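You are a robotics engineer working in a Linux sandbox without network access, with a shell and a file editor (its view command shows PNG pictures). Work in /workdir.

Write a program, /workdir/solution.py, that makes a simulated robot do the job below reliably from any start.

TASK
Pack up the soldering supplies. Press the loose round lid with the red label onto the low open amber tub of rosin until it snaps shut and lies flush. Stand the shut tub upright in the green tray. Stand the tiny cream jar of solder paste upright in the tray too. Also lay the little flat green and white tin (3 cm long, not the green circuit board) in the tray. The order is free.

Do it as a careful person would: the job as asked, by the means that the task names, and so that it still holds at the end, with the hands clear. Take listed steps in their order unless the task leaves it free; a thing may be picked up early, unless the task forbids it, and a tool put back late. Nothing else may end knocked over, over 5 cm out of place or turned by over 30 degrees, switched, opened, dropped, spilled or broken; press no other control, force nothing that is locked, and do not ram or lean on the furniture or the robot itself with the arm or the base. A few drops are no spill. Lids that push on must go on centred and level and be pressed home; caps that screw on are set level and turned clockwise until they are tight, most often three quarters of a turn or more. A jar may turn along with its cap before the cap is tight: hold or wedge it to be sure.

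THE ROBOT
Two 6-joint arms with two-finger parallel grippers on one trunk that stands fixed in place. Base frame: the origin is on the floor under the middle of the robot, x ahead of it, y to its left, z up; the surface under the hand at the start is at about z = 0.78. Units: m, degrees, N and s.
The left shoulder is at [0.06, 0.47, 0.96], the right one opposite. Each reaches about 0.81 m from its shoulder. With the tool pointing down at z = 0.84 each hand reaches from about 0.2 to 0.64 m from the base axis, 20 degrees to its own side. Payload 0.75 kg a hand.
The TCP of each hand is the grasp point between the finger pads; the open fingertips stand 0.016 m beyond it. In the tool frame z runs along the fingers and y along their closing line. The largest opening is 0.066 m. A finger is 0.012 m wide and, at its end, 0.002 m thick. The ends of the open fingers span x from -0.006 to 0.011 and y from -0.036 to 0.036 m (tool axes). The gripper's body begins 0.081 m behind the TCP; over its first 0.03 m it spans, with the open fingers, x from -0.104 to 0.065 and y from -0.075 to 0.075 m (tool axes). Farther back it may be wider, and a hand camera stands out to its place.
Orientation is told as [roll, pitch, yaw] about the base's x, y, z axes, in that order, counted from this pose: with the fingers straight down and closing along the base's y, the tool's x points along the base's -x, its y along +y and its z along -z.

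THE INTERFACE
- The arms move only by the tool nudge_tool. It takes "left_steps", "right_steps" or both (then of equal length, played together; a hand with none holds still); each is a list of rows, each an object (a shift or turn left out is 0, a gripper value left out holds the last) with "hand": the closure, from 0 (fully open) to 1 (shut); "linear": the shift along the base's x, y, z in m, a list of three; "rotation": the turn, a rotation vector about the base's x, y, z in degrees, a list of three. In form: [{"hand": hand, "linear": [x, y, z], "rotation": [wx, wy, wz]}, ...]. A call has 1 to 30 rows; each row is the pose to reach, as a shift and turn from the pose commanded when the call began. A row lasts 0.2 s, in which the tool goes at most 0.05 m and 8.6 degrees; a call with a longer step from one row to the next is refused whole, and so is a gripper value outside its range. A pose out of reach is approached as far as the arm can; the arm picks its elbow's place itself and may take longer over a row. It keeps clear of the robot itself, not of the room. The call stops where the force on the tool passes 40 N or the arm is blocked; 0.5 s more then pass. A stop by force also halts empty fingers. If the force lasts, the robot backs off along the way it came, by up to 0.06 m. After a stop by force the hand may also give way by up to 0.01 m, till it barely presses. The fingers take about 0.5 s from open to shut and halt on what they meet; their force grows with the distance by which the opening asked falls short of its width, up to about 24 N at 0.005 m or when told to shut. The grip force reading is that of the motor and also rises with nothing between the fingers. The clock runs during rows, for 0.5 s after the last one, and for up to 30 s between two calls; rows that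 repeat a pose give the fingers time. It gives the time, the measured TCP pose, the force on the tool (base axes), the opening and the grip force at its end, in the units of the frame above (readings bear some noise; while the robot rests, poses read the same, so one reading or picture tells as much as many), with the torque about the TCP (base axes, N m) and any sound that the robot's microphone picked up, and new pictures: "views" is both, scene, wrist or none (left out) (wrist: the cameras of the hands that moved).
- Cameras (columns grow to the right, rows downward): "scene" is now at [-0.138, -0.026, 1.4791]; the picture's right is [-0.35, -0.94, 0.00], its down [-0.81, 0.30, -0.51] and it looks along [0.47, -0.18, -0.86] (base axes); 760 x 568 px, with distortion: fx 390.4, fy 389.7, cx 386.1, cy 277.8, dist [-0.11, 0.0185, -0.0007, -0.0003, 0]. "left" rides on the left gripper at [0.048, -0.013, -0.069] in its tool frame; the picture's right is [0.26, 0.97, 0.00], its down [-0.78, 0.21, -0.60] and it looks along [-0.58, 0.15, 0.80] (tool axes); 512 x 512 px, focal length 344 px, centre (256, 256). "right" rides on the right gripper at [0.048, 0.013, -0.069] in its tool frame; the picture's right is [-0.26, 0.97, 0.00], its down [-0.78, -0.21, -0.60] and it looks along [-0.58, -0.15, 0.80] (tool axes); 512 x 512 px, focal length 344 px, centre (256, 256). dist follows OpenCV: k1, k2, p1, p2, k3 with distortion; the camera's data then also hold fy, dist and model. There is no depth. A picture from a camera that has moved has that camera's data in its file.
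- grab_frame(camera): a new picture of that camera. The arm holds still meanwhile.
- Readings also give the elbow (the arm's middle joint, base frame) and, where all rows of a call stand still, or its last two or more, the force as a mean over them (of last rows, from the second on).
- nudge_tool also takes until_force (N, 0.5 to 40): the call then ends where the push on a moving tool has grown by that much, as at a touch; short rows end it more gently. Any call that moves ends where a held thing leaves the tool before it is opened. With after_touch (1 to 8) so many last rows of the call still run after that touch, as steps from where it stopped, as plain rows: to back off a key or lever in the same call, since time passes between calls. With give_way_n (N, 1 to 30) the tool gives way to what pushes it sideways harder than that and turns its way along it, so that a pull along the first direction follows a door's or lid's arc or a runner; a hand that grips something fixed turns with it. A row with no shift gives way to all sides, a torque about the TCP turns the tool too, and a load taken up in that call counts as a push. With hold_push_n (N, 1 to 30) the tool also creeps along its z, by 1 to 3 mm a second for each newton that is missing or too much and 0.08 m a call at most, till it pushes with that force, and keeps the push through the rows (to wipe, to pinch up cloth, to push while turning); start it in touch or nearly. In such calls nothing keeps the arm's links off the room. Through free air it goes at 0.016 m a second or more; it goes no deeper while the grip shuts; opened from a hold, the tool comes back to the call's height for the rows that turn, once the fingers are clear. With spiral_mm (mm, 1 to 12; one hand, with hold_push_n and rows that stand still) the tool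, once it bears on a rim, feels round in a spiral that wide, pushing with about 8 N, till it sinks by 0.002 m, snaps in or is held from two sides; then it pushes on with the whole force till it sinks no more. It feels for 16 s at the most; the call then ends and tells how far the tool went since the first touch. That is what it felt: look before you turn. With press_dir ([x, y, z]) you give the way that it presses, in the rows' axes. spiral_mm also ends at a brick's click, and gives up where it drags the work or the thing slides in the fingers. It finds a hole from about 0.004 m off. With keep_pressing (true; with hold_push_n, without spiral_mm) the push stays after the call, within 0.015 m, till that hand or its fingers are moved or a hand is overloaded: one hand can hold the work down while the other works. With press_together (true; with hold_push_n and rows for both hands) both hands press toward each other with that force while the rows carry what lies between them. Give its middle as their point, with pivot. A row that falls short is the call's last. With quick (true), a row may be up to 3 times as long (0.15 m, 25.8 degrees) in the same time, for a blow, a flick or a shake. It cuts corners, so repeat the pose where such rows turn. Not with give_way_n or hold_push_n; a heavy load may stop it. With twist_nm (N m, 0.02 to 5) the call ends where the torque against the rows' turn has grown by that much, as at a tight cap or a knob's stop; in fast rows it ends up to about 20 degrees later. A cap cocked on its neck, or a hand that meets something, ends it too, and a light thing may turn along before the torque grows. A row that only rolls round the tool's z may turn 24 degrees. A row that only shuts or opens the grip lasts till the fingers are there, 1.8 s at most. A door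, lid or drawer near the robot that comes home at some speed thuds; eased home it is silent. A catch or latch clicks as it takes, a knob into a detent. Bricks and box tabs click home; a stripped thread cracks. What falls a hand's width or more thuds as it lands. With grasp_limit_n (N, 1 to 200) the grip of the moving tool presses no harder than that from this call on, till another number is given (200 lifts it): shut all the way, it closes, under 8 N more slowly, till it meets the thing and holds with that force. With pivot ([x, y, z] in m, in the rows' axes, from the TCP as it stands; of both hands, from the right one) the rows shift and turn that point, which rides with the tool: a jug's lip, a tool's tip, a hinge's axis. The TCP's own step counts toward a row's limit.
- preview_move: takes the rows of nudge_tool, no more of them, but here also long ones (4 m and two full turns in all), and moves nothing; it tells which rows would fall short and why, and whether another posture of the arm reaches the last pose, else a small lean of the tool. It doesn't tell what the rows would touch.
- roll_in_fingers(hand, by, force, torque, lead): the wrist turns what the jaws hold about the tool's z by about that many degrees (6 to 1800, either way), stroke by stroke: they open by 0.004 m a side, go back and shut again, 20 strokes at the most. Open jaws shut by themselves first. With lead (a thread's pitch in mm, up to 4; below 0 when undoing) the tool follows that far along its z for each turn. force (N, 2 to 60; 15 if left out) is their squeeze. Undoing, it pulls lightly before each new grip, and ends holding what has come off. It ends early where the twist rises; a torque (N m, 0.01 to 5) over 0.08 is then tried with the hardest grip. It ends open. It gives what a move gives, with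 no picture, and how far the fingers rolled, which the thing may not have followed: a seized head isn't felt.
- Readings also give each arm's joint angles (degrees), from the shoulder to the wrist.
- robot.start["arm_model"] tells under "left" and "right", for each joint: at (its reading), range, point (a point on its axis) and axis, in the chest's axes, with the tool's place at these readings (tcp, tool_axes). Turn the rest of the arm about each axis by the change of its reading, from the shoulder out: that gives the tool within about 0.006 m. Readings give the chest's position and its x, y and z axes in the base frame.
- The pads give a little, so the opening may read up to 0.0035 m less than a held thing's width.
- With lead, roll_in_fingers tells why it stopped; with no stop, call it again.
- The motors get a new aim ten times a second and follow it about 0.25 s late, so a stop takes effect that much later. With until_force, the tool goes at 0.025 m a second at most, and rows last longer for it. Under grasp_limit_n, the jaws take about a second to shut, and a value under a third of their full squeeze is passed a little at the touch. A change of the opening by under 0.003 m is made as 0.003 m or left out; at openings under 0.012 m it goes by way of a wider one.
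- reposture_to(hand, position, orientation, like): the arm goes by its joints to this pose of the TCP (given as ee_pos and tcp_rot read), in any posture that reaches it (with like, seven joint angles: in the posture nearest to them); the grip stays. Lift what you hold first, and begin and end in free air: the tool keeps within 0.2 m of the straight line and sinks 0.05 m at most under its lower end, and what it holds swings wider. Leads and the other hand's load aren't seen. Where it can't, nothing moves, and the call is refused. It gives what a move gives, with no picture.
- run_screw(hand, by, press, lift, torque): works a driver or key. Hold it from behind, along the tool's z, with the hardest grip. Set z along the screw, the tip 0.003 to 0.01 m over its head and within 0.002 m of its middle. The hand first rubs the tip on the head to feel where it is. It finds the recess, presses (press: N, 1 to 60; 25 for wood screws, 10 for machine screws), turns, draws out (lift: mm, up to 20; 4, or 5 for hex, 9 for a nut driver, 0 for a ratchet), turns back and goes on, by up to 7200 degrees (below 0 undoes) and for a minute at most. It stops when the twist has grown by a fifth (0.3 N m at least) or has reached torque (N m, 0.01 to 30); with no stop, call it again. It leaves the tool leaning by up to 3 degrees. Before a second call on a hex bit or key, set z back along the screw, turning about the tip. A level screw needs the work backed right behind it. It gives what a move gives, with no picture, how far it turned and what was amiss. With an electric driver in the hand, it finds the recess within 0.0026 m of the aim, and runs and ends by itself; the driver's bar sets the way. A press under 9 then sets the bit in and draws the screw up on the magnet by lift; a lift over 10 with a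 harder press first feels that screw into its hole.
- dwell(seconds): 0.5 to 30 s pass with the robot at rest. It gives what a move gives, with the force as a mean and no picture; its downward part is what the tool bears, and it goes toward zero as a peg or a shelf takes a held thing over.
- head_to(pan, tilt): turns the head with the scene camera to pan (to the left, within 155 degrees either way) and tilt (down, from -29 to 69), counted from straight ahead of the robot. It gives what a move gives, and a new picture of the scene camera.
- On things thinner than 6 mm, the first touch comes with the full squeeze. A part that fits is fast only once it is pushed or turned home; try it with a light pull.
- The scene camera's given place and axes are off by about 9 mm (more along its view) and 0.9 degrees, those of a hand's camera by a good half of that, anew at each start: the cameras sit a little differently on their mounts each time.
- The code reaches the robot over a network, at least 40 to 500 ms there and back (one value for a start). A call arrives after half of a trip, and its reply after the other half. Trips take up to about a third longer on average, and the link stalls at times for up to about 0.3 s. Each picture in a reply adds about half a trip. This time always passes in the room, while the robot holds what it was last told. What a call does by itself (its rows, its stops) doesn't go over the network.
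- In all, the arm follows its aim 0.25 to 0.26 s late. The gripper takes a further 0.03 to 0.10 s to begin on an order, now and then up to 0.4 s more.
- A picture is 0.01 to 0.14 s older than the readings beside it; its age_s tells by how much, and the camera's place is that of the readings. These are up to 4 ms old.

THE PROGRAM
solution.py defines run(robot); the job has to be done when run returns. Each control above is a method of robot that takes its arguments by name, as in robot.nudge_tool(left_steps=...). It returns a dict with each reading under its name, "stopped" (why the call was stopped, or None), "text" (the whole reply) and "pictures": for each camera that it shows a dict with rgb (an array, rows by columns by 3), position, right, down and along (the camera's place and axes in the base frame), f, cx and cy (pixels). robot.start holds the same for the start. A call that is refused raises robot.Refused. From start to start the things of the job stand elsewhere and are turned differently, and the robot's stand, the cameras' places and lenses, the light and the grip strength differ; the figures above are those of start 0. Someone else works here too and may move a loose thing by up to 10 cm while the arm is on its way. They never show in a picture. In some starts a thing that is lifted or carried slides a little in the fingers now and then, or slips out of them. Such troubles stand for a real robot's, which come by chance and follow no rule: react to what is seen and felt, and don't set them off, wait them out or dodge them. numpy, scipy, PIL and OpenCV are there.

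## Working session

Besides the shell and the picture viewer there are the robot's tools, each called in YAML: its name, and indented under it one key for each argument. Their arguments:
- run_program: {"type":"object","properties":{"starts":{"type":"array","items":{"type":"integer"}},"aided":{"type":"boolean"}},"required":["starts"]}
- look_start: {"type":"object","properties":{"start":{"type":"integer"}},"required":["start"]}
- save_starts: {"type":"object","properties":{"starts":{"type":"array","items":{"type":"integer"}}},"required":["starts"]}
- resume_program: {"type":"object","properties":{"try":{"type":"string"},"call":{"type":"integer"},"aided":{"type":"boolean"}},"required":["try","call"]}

Start 0 reads:
clock: 0.0
left_ee_pos: [0.2768, 0.0856, 1.0642]
left_tcp_rot: [0.6, 0.3, -0.2]
left_ft_force: [-0.3, 0.0, 1.0]
left_torque: [-0.03, -0.01, 0.0]
left_finger_gap: 0.066
left_gripper_force: 0.0
left_joint angles: [60.6, 17.3, 0.0, 66.0, 0.0, 97.5, 60.4]
left_elbow: [0.1322, 0.3431, 1.2289]
right_ee_pos: [0.307, -0.177, 1.079]
right_tcp_rot: [-0.5, 0.3, 0.1]
right_ft_force: [0.6, 1.1, 1.1]
right_torque: [-0.01, 0.05, -0.03]
right_finger_gap: 0.066
right_gripper_force: 0.0
right_joint angles: [49.9, 5.2, 0.0, 80.0, 0.0, 95.5, 49.7]
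right_elbow: [0.116, -0.4039, 1.253]
chest position: [-0.0001, -0.0, 0.96]
chest axes: [[1.0, -0.0002, 0.0], [0.0002, 1.0, 0.0], [0.0, 0.0, 1.0]]
head pan, tilt: [-20.7, 59.5]
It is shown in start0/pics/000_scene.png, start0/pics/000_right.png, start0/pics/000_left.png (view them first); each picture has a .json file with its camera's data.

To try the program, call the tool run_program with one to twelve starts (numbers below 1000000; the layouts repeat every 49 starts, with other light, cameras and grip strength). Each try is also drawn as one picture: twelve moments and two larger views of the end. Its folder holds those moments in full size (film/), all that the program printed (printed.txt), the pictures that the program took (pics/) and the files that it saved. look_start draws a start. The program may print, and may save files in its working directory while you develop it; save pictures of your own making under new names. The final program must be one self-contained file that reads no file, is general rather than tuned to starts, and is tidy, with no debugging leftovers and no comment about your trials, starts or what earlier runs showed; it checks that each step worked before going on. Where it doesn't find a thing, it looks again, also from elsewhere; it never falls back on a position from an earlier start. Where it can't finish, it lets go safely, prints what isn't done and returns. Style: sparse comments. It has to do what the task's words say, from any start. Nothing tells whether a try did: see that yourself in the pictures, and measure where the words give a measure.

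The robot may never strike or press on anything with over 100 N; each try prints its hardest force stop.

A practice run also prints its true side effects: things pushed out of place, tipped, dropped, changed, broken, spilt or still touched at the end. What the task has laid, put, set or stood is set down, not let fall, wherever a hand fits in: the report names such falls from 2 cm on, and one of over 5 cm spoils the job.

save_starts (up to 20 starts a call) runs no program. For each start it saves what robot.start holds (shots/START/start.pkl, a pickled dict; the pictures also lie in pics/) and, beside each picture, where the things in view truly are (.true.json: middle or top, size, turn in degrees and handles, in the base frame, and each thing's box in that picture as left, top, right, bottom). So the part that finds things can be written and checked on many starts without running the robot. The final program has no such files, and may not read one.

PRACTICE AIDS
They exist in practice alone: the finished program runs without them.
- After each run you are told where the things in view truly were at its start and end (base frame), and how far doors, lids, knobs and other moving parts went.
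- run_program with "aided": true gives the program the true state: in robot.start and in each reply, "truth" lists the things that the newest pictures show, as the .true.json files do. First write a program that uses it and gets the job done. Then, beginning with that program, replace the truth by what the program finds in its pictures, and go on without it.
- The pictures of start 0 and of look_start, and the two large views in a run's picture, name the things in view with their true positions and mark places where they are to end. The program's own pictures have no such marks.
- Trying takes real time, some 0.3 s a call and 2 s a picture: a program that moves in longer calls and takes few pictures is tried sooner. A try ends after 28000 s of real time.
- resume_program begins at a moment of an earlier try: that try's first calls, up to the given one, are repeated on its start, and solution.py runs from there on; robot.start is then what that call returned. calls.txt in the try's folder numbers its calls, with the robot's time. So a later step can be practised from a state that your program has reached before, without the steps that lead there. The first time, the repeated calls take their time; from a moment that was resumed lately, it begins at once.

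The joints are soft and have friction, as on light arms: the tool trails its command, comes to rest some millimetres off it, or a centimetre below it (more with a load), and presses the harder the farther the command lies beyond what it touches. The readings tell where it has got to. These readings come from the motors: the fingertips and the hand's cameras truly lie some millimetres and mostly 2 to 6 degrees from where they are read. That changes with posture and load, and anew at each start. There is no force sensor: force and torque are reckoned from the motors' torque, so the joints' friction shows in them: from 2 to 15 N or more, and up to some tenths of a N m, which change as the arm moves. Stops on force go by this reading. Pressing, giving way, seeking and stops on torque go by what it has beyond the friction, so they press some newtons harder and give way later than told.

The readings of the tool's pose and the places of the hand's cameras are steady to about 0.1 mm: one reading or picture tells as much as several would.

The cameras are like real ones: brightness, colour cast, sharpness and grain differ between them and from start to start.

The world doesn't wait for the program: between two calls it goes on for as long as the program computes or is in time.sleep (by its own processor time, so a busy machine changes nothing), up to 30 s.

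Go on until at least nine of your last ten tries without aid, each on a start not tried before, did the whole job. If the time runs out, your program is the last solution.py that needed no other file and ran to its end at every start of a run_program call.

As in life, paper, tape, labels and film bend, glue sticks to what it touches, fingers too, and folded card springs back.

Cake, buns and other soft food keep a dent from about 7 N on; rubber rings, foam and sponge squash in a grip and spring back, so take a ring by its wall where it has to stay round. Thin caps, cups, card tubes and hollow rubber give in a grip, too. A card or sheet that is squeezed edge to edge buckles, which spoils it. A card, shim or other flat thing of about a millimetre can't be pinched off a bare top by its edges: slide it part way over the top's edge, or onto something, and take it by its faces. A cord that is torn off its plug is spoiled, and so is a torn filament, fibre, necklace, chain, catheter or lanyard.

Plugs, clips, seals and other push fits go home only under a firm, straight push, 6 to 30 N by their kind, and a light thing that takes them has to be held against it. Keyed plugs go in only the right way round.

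```bash
cd /workdir; ls -laR . | head -50; cat start0/pics/*.json; python3 -c "import cv2, numpy, scipy; print(cv2.__version__, numpy.__version__, scipy.__version__)"; nproc; free -g
```

```text
.:
total 16
drwxr-xr-x  4 agent agent 4096 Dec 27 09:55 .
drwxr-xr-x 22 root  root  4096 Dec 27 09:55 ..
drwxr-xr-x  2 agent agent 4096 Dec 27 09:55 pics
drwxr-xr-x  3 agent agent 4096 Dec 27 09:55 start0

./pics:
total 8
drwxr-xr-x 2 agent agent 4096 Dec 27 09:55 .
drwxr-xr-x 4 agent agent 4096 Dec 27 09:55 ..

./start0:
total 12
drwxr-xr-x 3 agent agent 4096 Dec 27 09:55 .
drwxr-xr-x 4 agent agent 4096 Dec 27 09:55 ..
drwxr-xr-x 2 agent agent 4096 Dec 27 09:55 pics

./start0/pics:
total 1312
drwxr-xr-x 2 agent agent   4096 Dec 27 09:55 .
drwxr-xr-x 3 agent agent   4096 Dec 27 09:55 ..
-rw-r--r-- 1 agent agent    196 Jan  1  1970 000_left.json
-rw-r--r-- 1 agent agent 409879 Jan  1  1970 000_left.png
-rw-r--r-- 1 agent agent    201 Jan  1  1970 000_right.json
-rw-r--r-- 1 agent agent 357243 Jan  1  1970 000_right.png
-rw-r--r-- 1 agent agent    275 Jan  1  1970 000_scene.json
-rw-r--r-- 1 agent agent 544786 Jan  1  1970 000_scene.png
{"position": [0.2294, 0.0714, 1.134], "right": [-0.2547, 0.9669, 0.0128], "down": [0.7796, 0.1975, 0.5942], "along": [0.572, 0.1614, -0.8042], "f": 343.9, "cx": 256.0, "cy": 256.0, "age_s": 0.024}{"position": [0.2604, -0.1644, 1.1486], "right": [0.2527, 0.9675, -0.0089], "down": [0.7801, -0.1983, 0.5933], "along": [0.5723, -0.1568, -0.8049], "f": 343.9, "cx": 256.0, "cy": 256.0, "age_s": 0.044}{"position": [-0.138, -0.026, 1.4791], "right": [-0.3531, -0.9356, 0.0], "down": [-0.806, 0.3042, -0.5077], "along": [0.475, -0.1793, -0.8615], "f": 390.4, "cx": 386.1, "cy": 277.8, "fy": 389.7, "dist": [-0.11, 0.0185, -0.0007, -0.0003, 0], "model": "radial",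 "age_s": 0.042}4.12.0 2.3.5 1.16.1
2
               total        used        free      shared  buff/cache   available
Mem:               3           0           3           0           0           3
Swap:              0           0           0
```

View /workdir/start0/pics/000_scene.png

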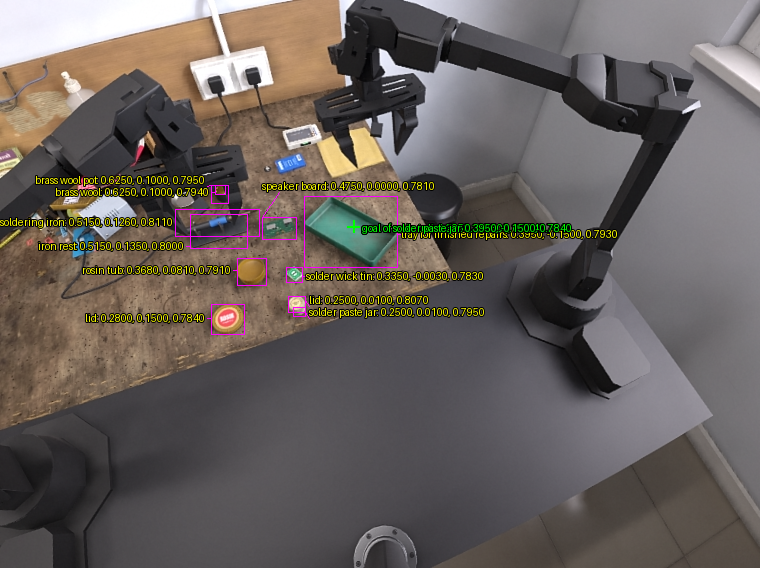

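View /workdir/start0/pics/000_right.png

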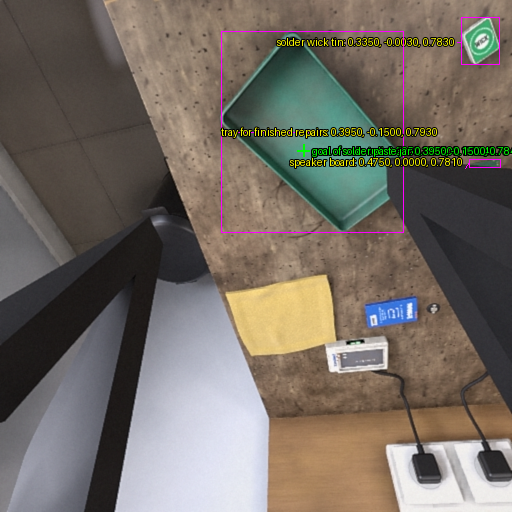

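View /workdir/start0/pics/000_left.png

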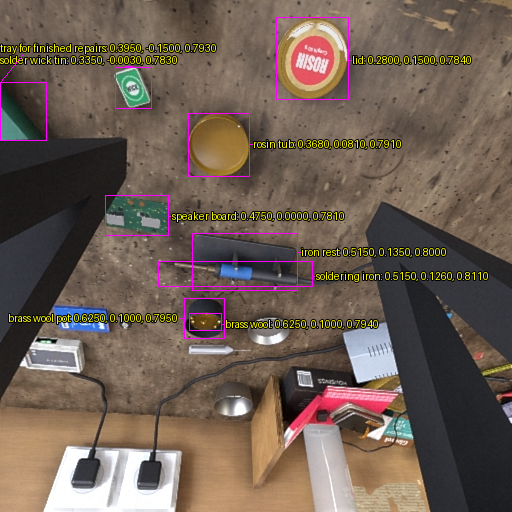

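save_starts:
  starts: [0,1,2,3,4,5,6,7,8,9,10,11,12,13,14,15,16,17,18,19]

```text
shots/0: start.pkl, pics/000_scene.true.json, pics/000_right.true.json, pics/000_left.true.json
shots/1: start.pkl, pics/000_scene.true.json, pics/000_right.true.json, pics/000_left.true.json
shots/2: start.pkl, pics/000_scene.true.json, pics/000_right.true.json, pics/000_left.true.json
shots/3: start.pkl, pics/000_scene.true.json, pics/000_right.true.json, pics/000_left.true.json
shots/4: start.pkl, pics/000_scene.true.json, pics/000_right.true.json, pics/000_left.true.json
shots/5: start.pkl, pics/000_scene.true.json, pics/000_right.true.json, pics/000_left.true.json
shots/6: start.pkl, pics/000_scene.true.json, pics/000_right.true.json, pics/000_left.true.json
shots/7: start.pkl, pics/000_scene.true.json, pics/000_right.true.json, pics/000_left.true.json
shots/8: start.pkl, pics/000_scene.true.json, pics/000_right.true.json, pics/000_left.true.json
shots/9: start.pkl, pics/000_scene.true.json, pics/000_right.true.json, pics/000_left.true.json
shots/10: start.pkl, pics/000_scene.true.json, pics/000_right.true.json, pics/000_left.true.json
shots/11: start.pkl, pics/000_scene.true.json, pics/000_right.true.json, pics/000_left.true.json
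shots/12: start.pkl, pics/000_scene.true.json, pics/000_right.true.json, pics/000_left.true.json
shots/13: start.pkl, pics/000_scene.true.json, pics/000_right.true.json, pics/000_left.true.json
shots/14: start.pkl, pics/000_scene.true.json, pics/000_right.true.json, pics/000_left.true.json
shots/15: start.pkl, pics/000_scene.true.json, pics/000_right.true.json, pics/000_left.true.json
shots/16: start.pkl, pics/000_scene.true.json, pics/000_right.true.json, pics/000_left.true.json
shots/17: start.pkl, pics/000_scene.true.json, pics/000_right.true.json, pics/000_left.true.json
shots/18: start.pkl, pics/000_scene.true.json, pics/000_right.true.json, pics/000_left.true.json
shots/19: start.pkl, pics/000_scene.true.json, pics/000_right.true.json, pics/000_left.true.json
```

```bash
cd /workdir; ls -R shots/0; cat shots/0/pics/000_scene.true.json; echo; python3 -c "
import pickle, pprint
s=pickle.load(open('shots/0/start.pkl','rb'))
for k,v in s.items():
    if k=='pictures':
        for c,p in v.items(): print(c,{a:(b if a!='rgb' else b.shape) for a,b in p.items()})
    else: print(k, ':'); pprint.pprint(v, width=200)
"
```

```text
shots/0:
pics
start.pkl

shots/0/pics:
000_left.json
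000_left.png
000_left.true.json
000_right.json
000_right.png
000_right.true.json
000_scene.json
000_scene.png
000_scene.true.json
{"time_s": 0.0, "things": [{"name": "rosin tub", "centre": [0.368, 0.081, 0.791], "size": [0.058, 0.055, 0.022], "yaw": 105.0, "tilt": 0, "foot_top_z": [0.78, 0.802], "box": [237, 258, 266, 285]}, {"name": "solder wick tin", "centre": [0.335, -0.003, 0.783], "size": [0.029, 0.021, 0.006], "yaw": -154.0, "tilt": 0, "foot_top_z": [0.78, 0.786], "box": [286, 267, 302, 282]}, {"name": "finished tray", "top": [0.395, -0.15, 0.784], "size": [0.094, 0.184], "yaw": -56.0}, {"name": "solder paste jar", "centre": [0.25, 0.01, 0.795], "size": [0.028, 0.027, 0.029], "yaw": -90.0, "tilt": 0, "foot_top_z": [0.78, 0.809], "box": [293, 307, 305, 316]}, {"name": "lid", "centre": [0.25, 0.01, 0.807], "size": [0.033, 0.031, 0.009], "yaw": -90.0, "tilt": 0, "foot_top_z": [0.802, 0.811], "box": [288, 296, 305, 312]}, {"name": "lid", "centre": [0.28, 0.15, 0.784], "size": [0.064, 0.062, 0.008], "yaw": -90.0, "tilt": 0, "foot_top_z": [0.78, 0.788], "box": [211, 304, 244, 334]}, {"name": "tray for finished repairs", "centre": [0.395, -0.15, 0.793], "size": [0.1, 0.19, 0.026], "yaw": -56.0, "tilt": 0, "foot_top_z": [0.78, 0.806], "box": [304, 196, 397, 267]}, {"name": "soldering iron", "centre": [0.515, 0.126, 0.811], "size": [0.018, 0.018, 0.19], "yaw": 0.0, "tilt": 90, "foot_top_z": [0.799, 0.823], "box": [175, 209, 259, 236]}, {"name": "speaker board", "centre": [0.475, 0.0, 0.781], "size": [0.07, 0.044, 0.002], "yaw": -90.0, "tilt": 0, "foot_top_z": [0.78, 0.782], "box": [262, 217, 296, 239]}, {"name": "iron rest", "centre": [0.515, 0.135, 0.8], "size": [0.128, 0.054, 0.04], "yaw": -90.0, "tilt": 0, "foot_top_z": [0.78, 0.82], "box": [190, 214, 247, 248]}, {"name":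 "brass wool", "centre": [0.625, 0.1, 0.794], "corners": [[0.646, 0.092, 0.796], [0.628, 0.122, 0.797], [0.604, 0.108, 0.796], [0.622, 0.078, 0.797]], "top_z": 0.804, "box": [215, 185, 225, 194]}, {"name": "brass wool pot", "centre": [0.625, 0.1, 0.795], "size": [0.056, 0.053, 0.03], "yaw": -90.0, "tilt": 0, "foot_top_z": [0.78, 0.81], "box": [211, 185, 228, 203]}]}
stopped :
None
text :
('clock: 0.0\n'
 'left_ee_pos: [0.2768, 0.0856, 1.0642]\n'
 'left_tcp_rot: [0.6, 0.3, -0.2]\n'
 'left_ft_force: [-0.3, 0.0, 1.0]\n'
 'left_torque: [-0.03, -0.01, 0.0]\n'
 'left_finger_gap: 0.066\n'
 'left_gripper_force: 0.0\n'
 'left_joint angles: [60.6, 17.3, 0.0, 66.0, 0.0, 97.5, 60.4]\n'
 'left_elbow: [0.1322, 0.3431, 1.2289]\n'
 'right_ee_pos: [0.307, -0.177, 1.079]\n'
 'right_tcp_rot: [-0.5, 0.3, 0.1]\n'
 'right_ft_force: [0.6, 1.1, 1.1]\n'
 'right_torque: [-0.01, 0.05, -0.03]\n'
 'right_finger_gap: 0.066\n'
 'right_gripper_force: 0.0\n'
 'right_joint angles: [49.9, 5.2, 0.0, 80.0, 0.0, 95.5, 49.7]\n'
 'right_elbow: [0.116, -0.4039, 1.253]\n'
 'chest position: [-0.0001, -0.0, 0.96]\n'
 'chest axes: [[1.0, -0.0002, 0.0], [0.0002, 1.0, 0.0], [0.0, 0.0, 1.0]]\n'
 'head pan, tilt: [-20.7, 59.5]')
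clock :
0.0
left_ee_pos :
[0.2768, 0.0856, 1.0642]
left_tcp_rot :
[0.6, 0.3, -0.2]
left_ft_force :
[-0.3, 0.0, 1.0]
left_torque :
[-0.03, -0.01, 0.0]
left_finger_gap :
0.066
left_gripper_force :
0.0
left_joint angles :
[60.6, 17.3, 0.0, 66.0, 0.0, 97.5, 60.4]
left_elbow :
[0.1322, 0.3431, 1.2289]
right_ee_pos :
[0.307, -0.177, 1.079]
right_tcp_rot :
[-0.5, 0.3, 0.1]
right_ft_force :
[0.6, 1.1, 1.1]
right_torque :
[-0.01, 0.05, -0.03]
right_finger_gap :
0.066
right_gripper_force :
0.0
right_joint angles :
[49.9, 5.2, 0.0, 80.0, 0.0, 95.5, 49.7]
right_elbow :
[0.116, -0.4039, 1.253]
chest position :
[-0.0001, -0.0, 0.96]
chest axes :
[[1.0, -0.0002, 0.0], [0.0002, 1.0, 0.0], [0.0, 0.0, 1.0]]
head pan, tilt :
[-20.7, 59.5]
scene {'position': array([-0.138 , -0.026 ,  1.4791]), 'right': array([-0.3531, -0.9356,  0.    ]), 'down': array([-0.806 ,  0.3042, -0.5077]), 'along': array([ 0.475 , -0.1793, -0.8615]), 'f': 390.4, 'cx': 386.1, 'cy': 277.8, 'fy': 389.7, 'dist': array([-0.11  ,  0.0185, -0.0007, -0.0003,  0.    ]), 'model': 'radial', 'age_s': 0.042, 'rgb': (568, 760, 3)}
right {'position': array([ 0.2604, -0.1644,  1.1486]), 'right': array([ 0.2527,  0.9675, -0.0089]), 'down': array([ 0.7801, -0.1983,  0.5933]), 'along': array([ 0.5723, -0.1568, -0.8049]), 'f': 343.9, 'cx': 256.0, 'cy': 256.0, 'age_s': 0.044, 'rgb': (512, 512, 3)}
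left {'position': array([0.2294, 0.0714, 1.134 ]), 'right': array([-0.2547,  0.9669,  0.0128]), 'down': array([0.7796, 0.1975, 0.5942]), 'along': array([ 0.572 ,  0.1614, -0.8042]), 'f': 343.9, 'cx': 256.0, 'cy': 256.0, 'age_s': 0.024, 'rgb': (512, 512, 3)}
arm_model :
{'left': {'at': [60.57, 17.27, 0.0, 65.98, 0.02, 97.47, 60.37],
          'axis': [[0.0, 0.0, -1.0], [0.871, 0.4914, 0.0], [0.0, 0.0, 0.0], [0.871, 0.4914, 0.0], [-0.488, 0.8649, -0.1174], [0.871, 0.4913, -0.0003], [0.0065, -0.0109, 0.9999]],
          'point': [[0.06, 0.47, -0.0481], [0.06, 0.47, 0.0], [0.06, 0.47, 0.0], [0.1317, 0.3429, 0.2688], [0.2293, 0.1699, 0.2923], [0.2781, 0.0834, 0.304], [0.2774, 0.0846, 0.1993]],
          'range': [[-175.0, 175.0], [-104.0, 70.0], [0.0, 0.0], [2.0, 178.0], [-175.0, 175.0], [-105.0, 126.0], [-175.0, 175.0]],
          'slides': [False, False, False, False, False, False, False],
          'tcp': [0.2769, 0.0856, 0.1043],
          'tool_axes': [[-1.0, 0.0026, 0.0058], [0.0027, 0.9999, 0.0109], [-0.0057, 0.0109, -0.9999]]},
 'right': {'at': [49.89, 5.2, 0.0, 79.96, -0.02, 95.47, 49.73],
           'axis': [[0.0, 0.0, 1.0], [-0.7648, 0.6443, 0.0], [0.0, 0.0, 0.0], [-0.7648, 0.6443, 0.0], [0.642, 0.7621, 0.0843], [-0.7648, 0.6443, -0.0003], [-0.0069, -0.0086, -0.9999]],
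           'point': [[0.06, -0.47, -0.048], [0.06, -0.47, 0.0], [0.06, -0.47, 0.0], [0.1157, -0.4038, 0.2934], [0.2441, -0.2514, 0.3102], [0.3083, -0.1752, 0.3187], [0.3076, -0.1761, 0.2139]],
           'range': [[-175.0, 175.0], [-104.0, 70.0], [0.0, 0.0], [2.0, 178.0], [-175.0, 175.0], [-105.0, 126.0], [-175.0, 175.0]],
           'slides': [False, False, False, False, False, False, False],
           'tcp': [0.307, -0.1769, 0.1189],
           'tool_axes': [[-1.0, -0.0019, 0.0061], [-0.002, 1.0, -0.0086], [-0.0061, -0.0086, -0.9999]]}}
```

save_starts:
  starts: [20,21,22,23,24,25,26,27,28,29,30,31,32,33,34,35,36,37,38,39]

```text
shots/20: start.pkl, pics/000_scene.true.json, pics/000_right.true.json, pics/000_left.true.json
shots/21: start.pkl, pics/000_scene.true.json, pics/000_right.true.json, pics/000_left.true.json
shots/22: start.pkl, pics/000_scene.true.json, pics/000_right.true.json, pics/000_left.true.json
shots/23: start.pkl, pics/000_scene.true.json, pics/000_right.true.json, pics/000_left.true.json
shots/24: start.pkl, pics/000_scene.true.json, pics/000_right.true.json, pics/000_left.true.json
shots/25: start.pkl, pics/000_scene.true.json, pics/000_right.true.json, pics/000_left.true.json
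shots/26: start.pkl, pics/000_scene.true.json, pics/000_right.true.json, pics/000_left.true.json
shots/27: start.pkl, pics/000_scene.true.json, pics/000_right.true.json, pics/000_left.true.json
shots/28: start.pkl, pics/000_scene.true.json, pics/000_right.true.json, pics/000_left.true.json
shots/29: start.pkl, pics/000_scene.true.json, pics/000_right.true.json, pics/000_left.true.json
shots/30: start.pkl, pics/000_scene.true.json, pics/000_right.true.json, pics/000_left.true.json
shots/31: start.pkl, pics/000_scene.true.json, pics/000_right.true.json, pics/000_left.true.json
shots/32: start.pkl, pics/000_scene.true.json, pics/000_right.true.json, pics/000_left.true.json
shots/33: start.pkl, pics/000_scene.true.json, pics/000_right.true.json, pics/000_left.true.json
shots/34: start.pkl, pics/000_scene.true.json, pics/000_right.true.json, pics/000_left.true.json
shots/35: start.pkl, pics/000_scene.true.json, pics/000_right.true.json, pics/000_left.true.json
shots/36: start.pkl, pics/000_scene.true.json, pics/000_right.true.json, pics/000_left.true.json
shots/37: start.pkl, pics/000_scene.true.json, pics/000_right.true.json, pics/000_left.true.json
shots/38: start.pkl, pics/000_scene.true.json, pics/000_right.true.json, pics/000_left.true.json
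shots/39: start.pkl, pics/000_scene.true.json, pics/000_right.true.json, pics/000_left.true.json
```

```bash
cd /workdir; cat > /tmp/sum.py <<'E'
import json,pickle,sys,glob,os
for s in sorted(int(x) for x in os.listdir('shots')):
    th={}
    for c in ['scene','left','right']:
        for t in json.load(open(f'shots/{s}/pics/000_{c}.true.json'))['things']:
            n=t['name']
            if n=='lid': n='lid' if t['size'][0]>0.05 else 'jarlid'
            th[n]=t
    st=pickle.load(open(f'shots/{s}/start.pkl','rb'))
    o=[]
    for n in ['rosin tub','lid','solder wick tin','solder paste jar','tray for finished repairs','speaker board','iron rest']:
        t=th.get(n)
        o.append(f"{n[-4:]} {t['centre'][0]:.3f},{t['centre'][1]:.3f},{t['foot_top_z'][0]:.3f} y{t['yaw']:.0f}" if t else n+' NONE')
    print(s,' | '.join(o))
    print('    ',[th[n]['size'] for n in ['rosin tub','lid','solder wick tin','solder paste jar','jarlid','tray for finished repairs'] if n in th], st['head pan, tilt'], st['left_ee_pos'], st['right_ee_pos'], [n for n in th if n not in ['rosin tub','lid','solder wick tin','solder paste jar','jarlid','tray for finished repairs','speaker board','iron rest','finished tray','soldering iron','brass wool','brass wool pot']])
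E
python3 /tmp/sum.py
```

```text
0  tub 0.368,0.081,0.780 y105 | lid 0.280,0.150,0.780 y-90 |  tin 0.335,-0.003,0.780 y-154 |  jar 0.250,0.010,0.780 y-90 | airs 0.395,-0.150,0.780 y-56 | oard 0.475,0.000,0.780 y-90 | rest 0.515,0.135,0.780 y-90
     [[0.058, 0.055, 0.022], [0.064, 0.062, 0.008], [0.029, 0.021, 0.006], [0.028, 0.027, 0.029], [0.033, 0.031, 0.009], [0.1, 0.19, 0.026]] [-20.7, 59.5] [0.2768, 0.0856, 1.0642] [0.307, -0.177, 1.079] []
1  tub 0.368,-0.032,0.780 y-34 | lid 0.330,0.100,0.780 y-90 |  tin 0.472,0.033,0.780 y24 |  jar 0.300,-0.040,0.780 y-90 | airs 0.475,-0.219,0.780 y-169 | oard 0.525,-0.050,0.780 y-90 | rest 0.565,0.085,0.780 y-90
     [[0.058, 0.055, 0.022], [0.064, 0.062, 0.008], [0.029, 0.021, 0.006], [0.028, 0.027, 0.029], [0.033, 0.031, 0.009], [0.1, 0.19, 0.026]] [-3.3, 47.9] [0.3484, 0.0616, 0.9615] [0.3301, -0.2571, 1.0622] ['iron cord', 'screw dish', 'new speaker', 'solder dispenser']
2  tub 0.351,0.060,0.780 y-109 | lid 0.280,0.150,0.780 y-90 |  tin 0.420,0.050,0.780 y135 |  jar 0.250,0.010,0.780 y-90 | airs 0.333,-0.156,0.780 y-12 | oard 0.475,0.000,0.780 y-90 | rest 0.515,0.135,0.780 y-90
     [[0.058, 0.055, 0.022], [0.064, 0.062, 0.008], [0.029, 0.021, 0.006], [0.028, 0.027, 0.029], [0.033, 0.031, 0.009], [0.1, 0.19, 0.026]] [-15.0, 66.1] [0.269, 0.1098, 1.064] [0.3141, -0.1645, 1.0854] []
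3  tub 0.410,0.045,0.780 y-66 | lid 0.330,0.150,0.780 y-90 |  tin 0.424,-0.023,0.780 y164 |  jar 0.300,0.010,0.780 y-90 | airs 0.440,-0.136,0.780 y-88 | oard 0.525,0.000,0.780 y-90 | rest 0.565,0.135,0.780 y-90
     [[0.058, 0.055, 0.022], [0.064, 0.062, 0.008], [0.029, 0.021, 0.006], [0.028, 0.027, 0.029], [0.033, 0.031, 0.009], [0.1, 0.19, 0.026]] [19.0, 54.8] [0.2783, 0.0834, 1.0577] [0.3601, -0.2115, 0.9898] ['yellow cloth', 'spare battery']
4  tub 0.271,-0.124,0.780 y98 | lid 0.280,0.100,0.780 y-90 |  tin 0.377,-0.060,0.780 y32 |  jar 0.250,-0.040,0.780 y-90 | airs 0.414,-0.227,0.780 y-4 | oard 0.475,-0.050,0.780 y-90 | rest 0.515,0.085,0.780 y-90
     [[0.058, 0.055, 0.022], [0.064, 0.062, 0.008], [0.029, 0.021, 0.006], [0.028, 0.027, 0.029], [0.033, 0.031, 0.009], [0.1, 0.19, 0.026]] [5.5, 68.0] [0.347, 0.0703, 1.0246] [0.4551, -0.3145, 1.0113] ['yellow cloth', 'spare battery', 'screw dish', 'iron cord']
5  tub 0.461,0.109,0.780 y-26 | lid 0.330,0.150,0.780 y-90 |  tin 0.475,0.013,0.780 y-116 |  jar 0.300,0.010,0.780 y-90 | airs 0.352,-0.144,0.780 y55 | oard 0.525,0.000,0.780 y-90 | rest 0.565,0.135,0.780 y-90
     [[0.058, 0.055, 0.022], [0.064, 0.062, 0.008], [0.029, 0.021, 0.006], [0.028, 0.027, 0.029], [0.033, 0.031, 0.009], [0.1, 0.19, 0.026]] [-3.3, 45.8] [0.3255, 0.1398, 1.0196] [0.3242, -0.1427, 1.0176] ['iron cord', 'screw dish']
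6  tub 0.514,0.081,0.780 y68 | lid 0.380,0.100,0.780 y-90 |  tin 0.501,0.002,0.780 y94 |  jar 0.350,-0.040,0.780 y-90 | airs 0.519,-0.240,0.780 y8 | oard 0.575,-0.050,0.780 y-90 | rest 0.615,0.085,0.780 y-90
     [[0.058, 0.055, 0.022], [0.064, 0.062, 0.008], [0.029, 0.021, 0.006], [0.028, 0.027, 0.029], [0.033, 0.031, 0.009], [0.1, 0.19, 0.026]] [-18.5, 55.2] [0.3341, 0.1154, 0.9953] [0.3361, -0.2495, 1.0839] ['iron cord']
7  tub 0.413,0.067,0.780 y17 | lid 0.330,0.050,0.780 y-90 |  tin 0.460,-0.013,0.780 y130 |  jar 0.300,-0.090,0.780 y-90 | airs 0.418,-0.208,0.780 y86 | oard 0.525,-0.100,0.780 y-90 | rest 0.565,0.035,0.780 y-90
     [[0.058, 0.055, 0.022], [0.064, 0.062, 0.008], [0.029, 0.021, 0.006], [0.028, 0.027, 0.029], [0.033, 0.031, 0.009], [0.1, 0.19, 0.026]] [-5.4, 50.1] [0.2813, 0.0706, 1.0554] [0.4221, -0.2796, 1.0141] ['yellow cloth', 'spare battery', 'new speaker', 'iron cord']
8  tub 0.449,-0.043,0.780 y-43 | lid 0.380,0.100,0.780 y-90 |  tin 0.510,0.056,0.780 y77 |  jar 0.350,-0.040,0.780 y-90 | airs 0.510,-0.212,0.780 y87 | oard 0.575,-0.050,0.780 y-90 | rest 0.615,0.085,0.780 y-90
     [[0.058, 0.055, 0.022], [0.064, 0.062, 0.008], [0.029, 0.021, 0.006], [0.028, 0.027, 0.029], [0.033, 0.031, 0.009], [0.1, 0.19, 0.026]] [-8.0, 48.2] [0.2875, 0.0403, 1.0405] [0.3942, -0.2838, 1.0594] []
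9  tub 0.377,-0.031,0.780 y11 | lid 0.280,0.050,0.780 y-90 |  tin 0.374,-0.098,0.780 y-32 |  jar 0.250,-0.090,0.780 y-90 | airs 0.414,-0.222,0.780 y-70 | oard 0.475,-0.100,0.780 y-90 | rest 0.515,0.035,0.780 y-90
     [[0.058, 0.055, 0.022], [0.064, 0.062, 0.008], [0.029, 0.021, 0.006], [0.028, 0.027, 0.029], [0.033, 0.031, 0.009], [0.1, 0.19, 0.026]] [-5.1, 51.6] [0.2876, 0.0386, 1.0405] [0.3612, -0.2992, 1.0836] ['yellow cloth', 'iron cord', 'screw dish']
10  tub 0.525,0.089,0.780 y-139 | lid 0.380,0.100,0.780 y-90 |  tin 0.455,-0.019,0.780 y-149 |  jar 0.350,-0.040,0.780 y-90 | airs 0.468,-0.231,0.780 y12 | oard 0.575,-0.050,0.780 y-90 | rest 0.615,0.085,0.780 y-90
     [[0.058, 0.055, 0.022], [0.064, 0.062, 0.008], [0.029, 0.021, 0.006], [0.028, 0.027, 0.029], [0.033, 0.031, 0.009], [0.1, 0.19, 0.026]] [9.1, 46.5] [0.2844, 0.0541, 1.0597] [0.3046, -0.1802, 1.0689] []
11  tub 0.413,0.049,0.780 y12 | lid 0.330,0.050,0.780 y-90 |  tin 0.338,-0.040,0.780 y-9 |  jar 0.300,-0.090,0.780 y-90 | airs 0.382,-0.289,0.780 y32 | oard 0.525,-0.100,0.780 y-90 | rest 0.565,0.035,0.780 y-90
     [[0.058, 0.055, 0.022], [0.064, 0.062, 0.008], [0.029, 0.021, 0.006], [0.028, 0.027, 0.029], [0.033, 0.031, 0.009], [0.1, 0.19, 0.026]] [-18.9, 63.1] [0.3536, 0.0215, 0.9826] [0.4025, -0.309, 1.0253] ['yellow cloth', 'iron cord', 'screw dish', 'spare battery']
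12  tub 0.423,0.142,0.780 y-87 | lid 0.280,0.150,0.780 y-90 |  tin 0.321,-0.018,0.780 y172 |  jar 0.250,0.010,0.780 y-90 | airs 0.393,-0.187,0.780 y-77 | oard 0.475,0.000,0.780 y-90 | rest 0.515,0.135,0.780 y-90
     [[0.058, 0.055, 0.022], [0.064, 0.062, 0.008], [0.029, 0.021, 0.006], [0.028, 0.027, 0.029], [0.033, 0.031, 0.009], [0.1, 0.19, 0.026]] [7.6, 49.4] [0.3383, 0.1052, 1.0049] [0.3613, -0.2105, 1.0207] ['screw dish', 'yellow cloth', 'iron cord', 'spare battery']
13  tub 0.470,0.113,0.780 y-130 | lid 0.330,0.100,0.780 y-90 |  tin 0.381,-0.028,0.780 y-140 |  jar 0.300,-0.040,0.780 y-90 | airs 0.417,-0.169,0.780 y-106 | oard 0.525,-0.050,0.780 y-90 | rest 0.565,0.085,0.780 y-90
     [[0.058, 0.055, 0.022], [0.064, 0.062, 0.008], [0.029, 0.021, 0.006], [0.028, 0.027, 0.029], [0.033, 0.031, 0.009], [0.1, 0.19, 0.026]] [5.8, 60.5] [0.2838, 0.0612, 1.0628] [0.3635, -0.2075, 1.0265] ['yellow cloth', 'spare battery']
14  tub 0.421,0.190,0.780 y-13 | lid 0.330,0.150,0.780 y-90 |  tin 0.429,-0.021,0.780 y19 |  jar 0.300,0.010,0.780 y-90 | airs 0.314,-0.162,0.780 y-163 | oard 0.525,0.000,0.780 y-90 | rest 0.565,0.135,0.780 y-90
     [[0.058, 0.055, 0.022], [0.064, 0.062, 0.008], [0.029, 0.021, 0.006], [0.028, 0.027, 0.029], [0.033, 0.031, 0.009], [0.1, 0.19, 0.026]] [2.8, 65.0] [0.3775, 0.1802, 0.9976] [0.3278, -0.134, 1.0174] ['iron cord', 'screw dish', 'station heat knob', 'SIM adapter']
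15  tub 0.467,0.057,0.780 y-77 | lid 0.380,0.100,0.780 y-90 |  tin 0.440,-0.063,0.780 y-115 |  jar 0.350,-0.040,0.780 y-90 | airs 0.438,-0.221,0.780 y-78 | oard 0.575,-0.050,0.780 y-90 | rest 0.615,0.085,0.780 y-90
     [[0.058, 0.055, 0.022], [0.064, 0.062, 0.008], [0.029, 0.021, 0.006], [0.028, 0.027, 0.029], [0.033, 0.031, 0.009], [0.1, 0.19, 0.026]] [-10.4, 61.7] [0.3509, 0.0432, 0.9607] [0.3778, -0.2652, 1.0626] ['iron cord', 'screw dish']
16  tub 0.421,0.085,0.780 y49 | lid 0.330,0.100,0.780 y-90 |  tin 0.462,-0.182,0.780 y91 |  jar 0.300,-0.040,0.780 y-90 | airs 0.334,-0.174,0.780 y99 | oard 0.525,-0.050,0.780 y-90 | rest 0.565,0.085,0.780 y-90
     [[0.058, 0.055, 0.022], [0.064, 0.062, 0.008], [0.029, 0.021, 0.006], [0.028, 0.027, 0.029], [0.033, 0.031, 0.009], [0.1, 0.19, 0.026]] [-20.3, 64.2] [0.3468, 0.072, 1.0027] [0.3539, -0.2225, 1.0408] ['iron cord', 'screw dish', 'yellow cloth']
17  tub 0.389,0.016,0.780 y-173 | lid 0.330,0.100,0.780 y-90 |  tin 0.460,0.033,0.780 y-131 |  jar 0.300,-0.040,0.780 y-90 | airs 0.409,-0.146,0.780 y171 | oard 0.525,-0.050,0.780 y-90 | rest 0.565,0.085,0.780 y-90
     [[0.058, 0.055, 0.022], [0.064, 0.062, 0.008], [0.029, 0.021, 0.006], [0.028, 0.027, 0.029], [0.033, 0.031, 0.009], [0.1, 0.19, 0.026]] [-5.3, 51.8] [0.3237, 0.1445, 1.0437] [0.3208, -0.1504, 1.0464] ['iron cord']
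18  tub 0.396,-0.035,0.780 y58 | lid 0.330,0.150,0.780 y-90 |  tin 0.456,0.113,0.780 y52 |  jar 0.300,0.010,0.780 y-90 | airs 0.461,-0.157,0.780 y86 | oard 0.525,0.000,0.780 y-90 | rest 0.565,0.135,0.780 y-90
     [[0.058, 0.055, 0.022], [0.064, 0.062, 0.008], [0.029, 0.021, 0.006], [0.028, 0.027, 0.029], [0.033, 0.031, 0.009], [0.1, 0.19, 0.026]] [-18.6, 55.9] [0.3397, 0.1009, 0.9925] [0.4038, -0.2318, 1.0269] ['yellow cloth', 'iron cord', 'screw dish', 'spare battery']
19  tub 0.464,0.088,0.780 y115 | lid 0.330,0.100,0.780 y-90 |  tin 0.413,-0.104,0.780 y152 |  jar 0.300,-0.040,0.780 y-90 | airs 0.393,-0.240,0.780 y-53 | oard 0.525,-0.050,0.780 y-90 | rest 0.565,0.085,0.780 y-90
     [[0.058, 0.055, 0.022], [0.064, 0.062, 0.008], [0.029, 0.021, 0.006], [0.028, 0.027, 0.029], [0.033, 0.031, 0.009], [0.1, 0.19, 0.026]] [-4.9, 45.7] [0.3409, 0.0944, 0.9849] [0.3637, -0.3061, 1.002] ['iron cord', 'yellow cloth', 'screw dish', 'station heat knob']
20  tub 0.492,0.004,0.780 y-100 | lid 0.380,0.050,0.780 y-90 |  tin 0.410,-0.032,0.780 y-140 |  jar 0.350,-0.090,0.780 y-90 | airs 0.367,-0.255,0.780 y-156 | oard 0.575,-0.100,0.780 y-90 | rest 0.615,0.035,0.780 y-90
     [[0.058, 0.055, 0.022], [0.064, 0.062, 0.008], [0.029, 0.021, 0.006], [0.028, 0.027, 0.029], [0.033, 0.031, 0.009], [0.1, 0.19, 0.026]] [-19.2, 55.4] [0.3453, 0.0807, 1.0342] [0.4359, -0.3939, 1.0468] ['iron cord', 'yellow cloth']
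21  tub 0.277,0.070,0.780 y-94 | lid 0.330,0.150,0.780 y-90 |  tin 0.477,-0.029,0.780 y166 |  jar 0.300,0.010,0.780 y-90 | airs 0.372,-0.145,0.780 y-89 | oard 0.525,0.000,0.780 y-90 | rest 0.565,0.135,0.780 y-90
     [[0.058, 0.055, 0.022], [0.064, 0.062, 0.008], [0.029, 0.021, 0.006], [0.028, 0.027, 0.029], [0.033, 0.031, 0.009], [0.1, 0.19, 0.026]] [-7.2, 56.3] [0.2758, 0.0882, 1.0542] [0.3717, -0.1926, 1.0308] ['yellow cloth', 'spare battery']
22  tub 0.435,-0.030,0.780 y-87 | lid 0.330,0.050,0.780 y-90 |  tin 0.422,-0.145,0.780 y-89 |  jar 0.300,-0.090,0.780 y-90 | airs 0.462,-0.268,0.780 y95 | oard 0.525,-0.100,0.780 y-90 | rest 0.565,0.035,0.780 y-90
     [[0.058, 0.055, 0.022], [0.064, 0.062, 0.008], [0.029, 0.021, 0.006], [0.028, 0.027, 0.029], [0.033, 0.031, 0.009], [0.1, 0.19, 0.026]] [-3.8, 63.1] [0.354, 0.0048, 0.9593] [0.4383, -0.3753, 1.0397] ['yellow cloth', 'screw dish', 'iron cord', 'new speaker']
23  tub 0.518,0.100,0.780 y159 | lid NONE |  tin 0.371,-0.045,0.780 y60 |  jar 0.350,0.010,0.780 y-90 | airs 0.434,-0.181,0.780 y40 | speaker board NONE | iron rest NONE
     [[0.058, 0.055, 0.022], [0.029, 0.021, 0.006], [0.028, 0.027, 0.029], [0.033, 0.031, 0.009], [0.1, 0.19, 0.026]] [-10.0, 49.6] [0.3472, 0.695, 1.0617] [0.2981, -0.1912, 1.0857] ['USB cable', 'USB cable plug']
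24  tub 0.317,0.016,0.780 y23 | lid 0.280,0.100,0.780 y-90 |  tin 0.408,0.016,0.780 y-127 |  jar 0.250,-0.040,0.780 y-90 | airs 0.347,-0.183,0.780 y37 | oard 0.475,-0.050,0.780 y-90 | rest 0.515,0.085,0.780 y-90
     [[0.058, 0.055, 0.022], [0.064, 0.062, 0.008], [0.029, 0.021, 0.006], [0.028, 0.027, 0.029], [0.033, 0.031, 0.009], [0.1, 0.19, 0.026]] [-26.4, 62.8] [0.2813, 0.0713, 1.0847] [0.3355, -0.2499, 1.0924] ['yellow cloth']
25  tub 0.501,0.118,0.780 y-25 | lid 0.380,0.150,0.780 y-90 |  tin 0.422,0.065,0.780 y119 |  jar 0.350,0.010,0.780 y-90 | airs 0.376,-0.128,0.780 y58 | oard 0.575,0.000,0.780 y-90 | iron rest NONE
     [[0.058, 0.055, 0.022], [0.064, 0.062, 0.008], [0.029, 0.021, 0.006], [0.028, 0.027, 0.029], [0.033, 0.031, 0.009], [0.1, 0.19, 0.026]] [9.4, 56.7] [0.3247, 0.7202, 1.0531] [0.3309, -0.1252, 1.0505] ['earphone bud', 'earphone end', 'earphone', 'USB cable', 'USB cable end', 'USB cable plug']
26  tub 0.394,0.109,0.780 y150 | lid 0.280,0.150,0.780 y-90 |  tin 0.368,-0.012,0.780 y-176 |  jar 0.250,0.010,0.780 y-90 | airs 0.358,-0.123,0.780 y-99 | oard 0.475,0.000,0.780 y-90 | rest 0.515,0.135,0.780 y-90
     [[0.058, 0.055, 0.022], [0.064, 0.062, 0.008], [0.029, 0.021, 0.006], [0.028, 0.027, 0.029], [0.033, 0.031, 0.009], [0.1, 0.19, 0.026]] [-8.8, 47.9] [0.3365, 0.1099, 1.0343] [0.361, -0.2116, 0.9922] ['yellow cloth', 'spare battery', 'screw dish', 'iron cord']
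27  tub 0.382,-0.019,0.780 y154 | lid 0.330,0.100,0.780 y-90 |  tin 0.412,0.066,0.780 y-138 |  jar 0.300,-0.040,0.780 y-90 | airs 0.405,-0.207,0.780 y-171 | oard 0.525,-0.050,0.780 y-90 | rest 0.565,0.085,0.780 y-90
     [[0.058, 0.055, 0.022], [0.064, 0.062, 0.008], [0.029, 0.021, 0.006], [0.028, 0.027, 0.029], [0.033, 0.031, 0.009], [0.1, 0.19, 0.026]] [-0.2, 67.1] [0.3477, 0.0672, 1.0071] [0.3118, -0.1685, 1.0762] ['iron cord', 'screw dish']
28  tub 0.457,0.106,0.780 y-86 | lid 0.330,0.150,0.780 y-90 |  tin 0.405,0.041,0.780 y47 |  jar 0.300,0.010,0.780 y-90 | airs 0.416,-0.142,0.780 y162 | oard 0.525,0.000,0.780 y-90 | rest 0.565,0.135,0.780 y-90
     [[0.058, 0.055, 0.022], [0.064, 0.062, 0.008], [0.029, 0.021, 0.006], [0.028, 0.027, 0.029], [0.033, 0.031, 0.009], [0.1, 0.19, 0.026]] [-8.7, 46.4] [0.317, 0.1583, 1.0737] [0.2735, -0.0953, 1.0655] ['iron cord']
29  tub 0.524,0.090,0.780 y-126 | lid NONE |  tin 0.493,-0.180,0.780 y180 |  jar 0.350,-0.040,0.780 y-90 | airs 0.378,-0.174,0.780 y-2 | oard 0.575,-0.050,0.780 y-90 | iron rest NONE
     [[0.058, 0.055, 0.022], [0.029, 0.021, 0.006], [0.028, 0.027, 0.029], [0.033, 0.031, 0.009], [0.1, 0.19, 0.026]] [4.1, 57.0] [0.3618, 0.6679, 0.9501] [0.4712, -0.3448, 0.9983] ['charging socket', 'yellow cloth', 'earphone bud', 'USB cable plug', 'USB cable', 'flux syringe', 'earphone end']
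30  tub 0.447,0.019,0.780 y-139 | lid 0.330,0.100,0.780 y-90 |  tin 0.416,-0.077,0.780 y-98 |  jar 0.300,-0.040,0.780 y-90 | airs 0.473,-0.236,0.780 y97 | oard 0.525,-0.050,0.780 y-90 | rest 0.565,0.085,0.780 y-90
     [[0.058, 0.055, 0.022], [0.064, 0.062, 0.008], [0.029, 0.021, 0.006], [0.028, 0.027, 0.029], [0.033, 0.031, 0.009], [0.1, 0.19, 0.026]] [-7.1, 43.0] [0.3473, 0.0701, 1.0372] [0.413, -0.2977, 0.9883] ['yellow cloth', 'spare battery', 'iron cord', 'screw dish']
31  tub 0.437,0.074,0.780 y165 | lid 0.280,0.150,0.780 y-90 |  tin 0.298,0.083,0.780 y-89 |  jar 0.250,0.010,0.780 y-90 | airs 0.337,-0.134,0.780 y-148 | oard 0.475,0.000,0.780 y-90 | rest 0.515,0.135,0.780 y-90
     [[0.058, 0.055, 0.022], [0.064, 0.062, 0.008], [0.029, 0.021, 0.006], [0.028, 0.027, 0.029], [0.033, 0.031, 0.009], [0.1, 0.19, 0.026]] [-11.7, 54.0] [0.3962, 0.2138, 0.9854] [0.3303, -0.129, 1.0557] ['iron cord', 'screw dish', 'station heat knob', 'SIM adapter']
32  tub 0.368,0.009,0.780 y-117 | lid 0.280,0.050,0.780 y-90 |  tin 0.327,-0.064,0.780 y-139 |  jar 0.250,-0.090,0.780 y-90 | airs 0.337,-0.268,0.780 y69 | oard 0.475,-0.100,0.780 y-90 | rest 0.515,0.035,0.780 y-90
     [[0.058, 0.055, 0.022], [0.064, 0.062, 0.008], [0.029, 0.021, 0.006], [0.028, 0.027, 0.029], [0.033, 0.031, 0.009], [0.1, 0.19, 0.026]] [-6.8, 47.3] [0.3533, 0.023, 0.9599] [0.3108, -0.2801, 1.0831] ['screw dish', 'iron cord', 'new speaker', 'solder dispenser']
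33  tub 0.397,0.072,0.780 y85 | lid 0.280,0.100,0.780 y-90 |  tin 0.314,0.040,0.780 y158 |  jar 0.250,-0.040,0.780 y-90 | airs 0.413,-0.210,0.780 y170 | oard 0.475,-0.050,0.780 y-90 | rest 0.515,0.085,0.780 y-90
     [[0.058, 0.055, 0.022], [0.064, 0.062, 0.008], [0.029, 0.021, 0.006], [0.028, 0.027, 0.029], [0.033, 0.031, 0.009], [0.1, 0.19, 0.026]] [-5.9, 44.1] [0.2838, 0.0602, 1.065] [0.3448, -0.2374, 1.0668] ['yellow cloth', 'spare battery']
34  tub 0.381,-0.021,0.780 y-153 | lid 0.330,0.100,0.780 y-90 |  tin 0.449,-0.013,0.780 y170 |  jar 0.300,-0.040,0.780 y-90 | airs 0.456,-0.177,0.780 y-114 | oard 0.525,-0.050,0.780 y-90 | rest 0.565,0.085,0.780 y-90
     [[0.058, 0.055, 0.022], [0.064, 0.062, 0.008], [0.029, 0.021, 0.006], [0.028, 0.027, 0.029], [0.033, 0.031, 0.009], [0.1, 0.19, 0.026]] [-16.1, 58.7] [0.3445, 0.0807, 0.9953] [0.3073, -0.1755, 1.0747] ['iron cord', 'screw dish']
35  tub 0.486,0.122,0.780 y-91 | lid 0.330,0.150,0.780 y-90 |  tin 0.460,0.046,0.780 y-119 |  jar 0.300,0.010,0.780 y-90 | airs 0.454,-0.182,0.780 y-7 | oard 0.525,0.000,0.780 y-90 | rest 0.565,0.135,0.780 y-90
     [[0.058, 0.055, 0.022], [0.064, 0.062, 0.008], [0.029, 0.021, 0.006], [0.028, 0.027, 0.029], [0.033, 0.031, 0.009], [0.1, 0.19, 0.026]] [11.2, 42.9] [0.2776, 0.0831, 1.0628] [0.263, -0.1216, 1.0713] []
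36  tub 0.478,0.098,0.780 y62 | lid 0.330,0.100,0.780 y-90 |  tin 0.368,-0.018,0.780 y-88 |  jar 0.300,-0.040,0.780 y-90 | airs 0.407,-0.196,0.780 y126 | oard 0.525,-0.050,0.780 y-90 | rest 0.565,0.085,0.780 y-90
     [[0.058, 0.055, 0.022], [0.064, 0.062, 0.008], [0.029, 0.021, 0.006], [0.028, 0.027, 0.029], [0.033, 0.031, 0.009], [0.1, 0.19, 0.026]] [-6.5, 57.7] [0.3473, 0.0672, 0.9612] [0.372, -0.1912, 1.0116] ['iron cord', 'screw dish', 'yellow cloth', 'spare battery']
37  tub 0.437,0.036,0.780 y-156 | lid 0.280,0.100,0.780 y-90 |  tin 0.311,-0.067,0.780 y65 |  jar 0.250,-0.040,0.780 y-90 | airs 0.374,-0.195,0.780 y-81 | oard 0.475,-0.050,0.780 y-90 | rest 0.515,0.085,0.780 y-90
     [[0.058, 0.055, 0.022], [0.064, 0.062, 0.008], [0.029, 0.021, 0.006], [0.028, 0.027, 0.029], [0.033, 0.031, 0.009], [0.1, 0.19, 0.026]] [-27.3, 52.8] [0.3459, 0.0753, 0.9971] [0.4016, -0.2521, 1.0217] ['yellow cloth', 'screw dish', 'iron cord', 'spare battery']
38  tub 0.422,0.085,0.780 y-162 | lid 0.330,0.150,0.780 y-90 |  tin 0.465,-0.019,0.780 y-43 |  jar 0.300,0.010,0.780 y-90 | airs 0.391,-0.171,0.780 y-26 | oard 0.525,0.000,0.780 y-90 | rest 0.565,0.135,0.780 y-90
     [[0.058, 0.055, 0.022], [0.064, 0.062, 0.008], [0.029, 0.021, 0.006], [0.028, 0.027, 0.029], [0.033, 0.031, 0.009], [0.1, 0.19, 0.026]] [-5.0, 52.2] [0.3389, 0.1029, 1.048] [0.3294, -0.1292, 1.0508] []
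39  tub 0.429,0.038,0.780 y120 | lid 0.330,0.100,0.780 y-90 |  tin 0.488,-0.037,0.780 y81 |  jar 0.300,-0.040,0.780 y-90 | airs 0.399,-0.194,0.780 y-130 | oard 0.525,-0.050,0.780 y-90 | rest 0.565,0.085,0.780 y-90
     [[0.058, 0.055, 0.022], [0.064, 0.062, 0.008], [0.029, 0.021, 0.006], [0.028, 0.027, 0.029], [0.033, 0.031, 0.009], [0.1, 0.19, 0.026]] [-13.3, 62.5] [0.2853, 0.0537, 1.0422] [0.403, -0.2482, 1.0387] ['yellow cloth', 'spare battery']
```

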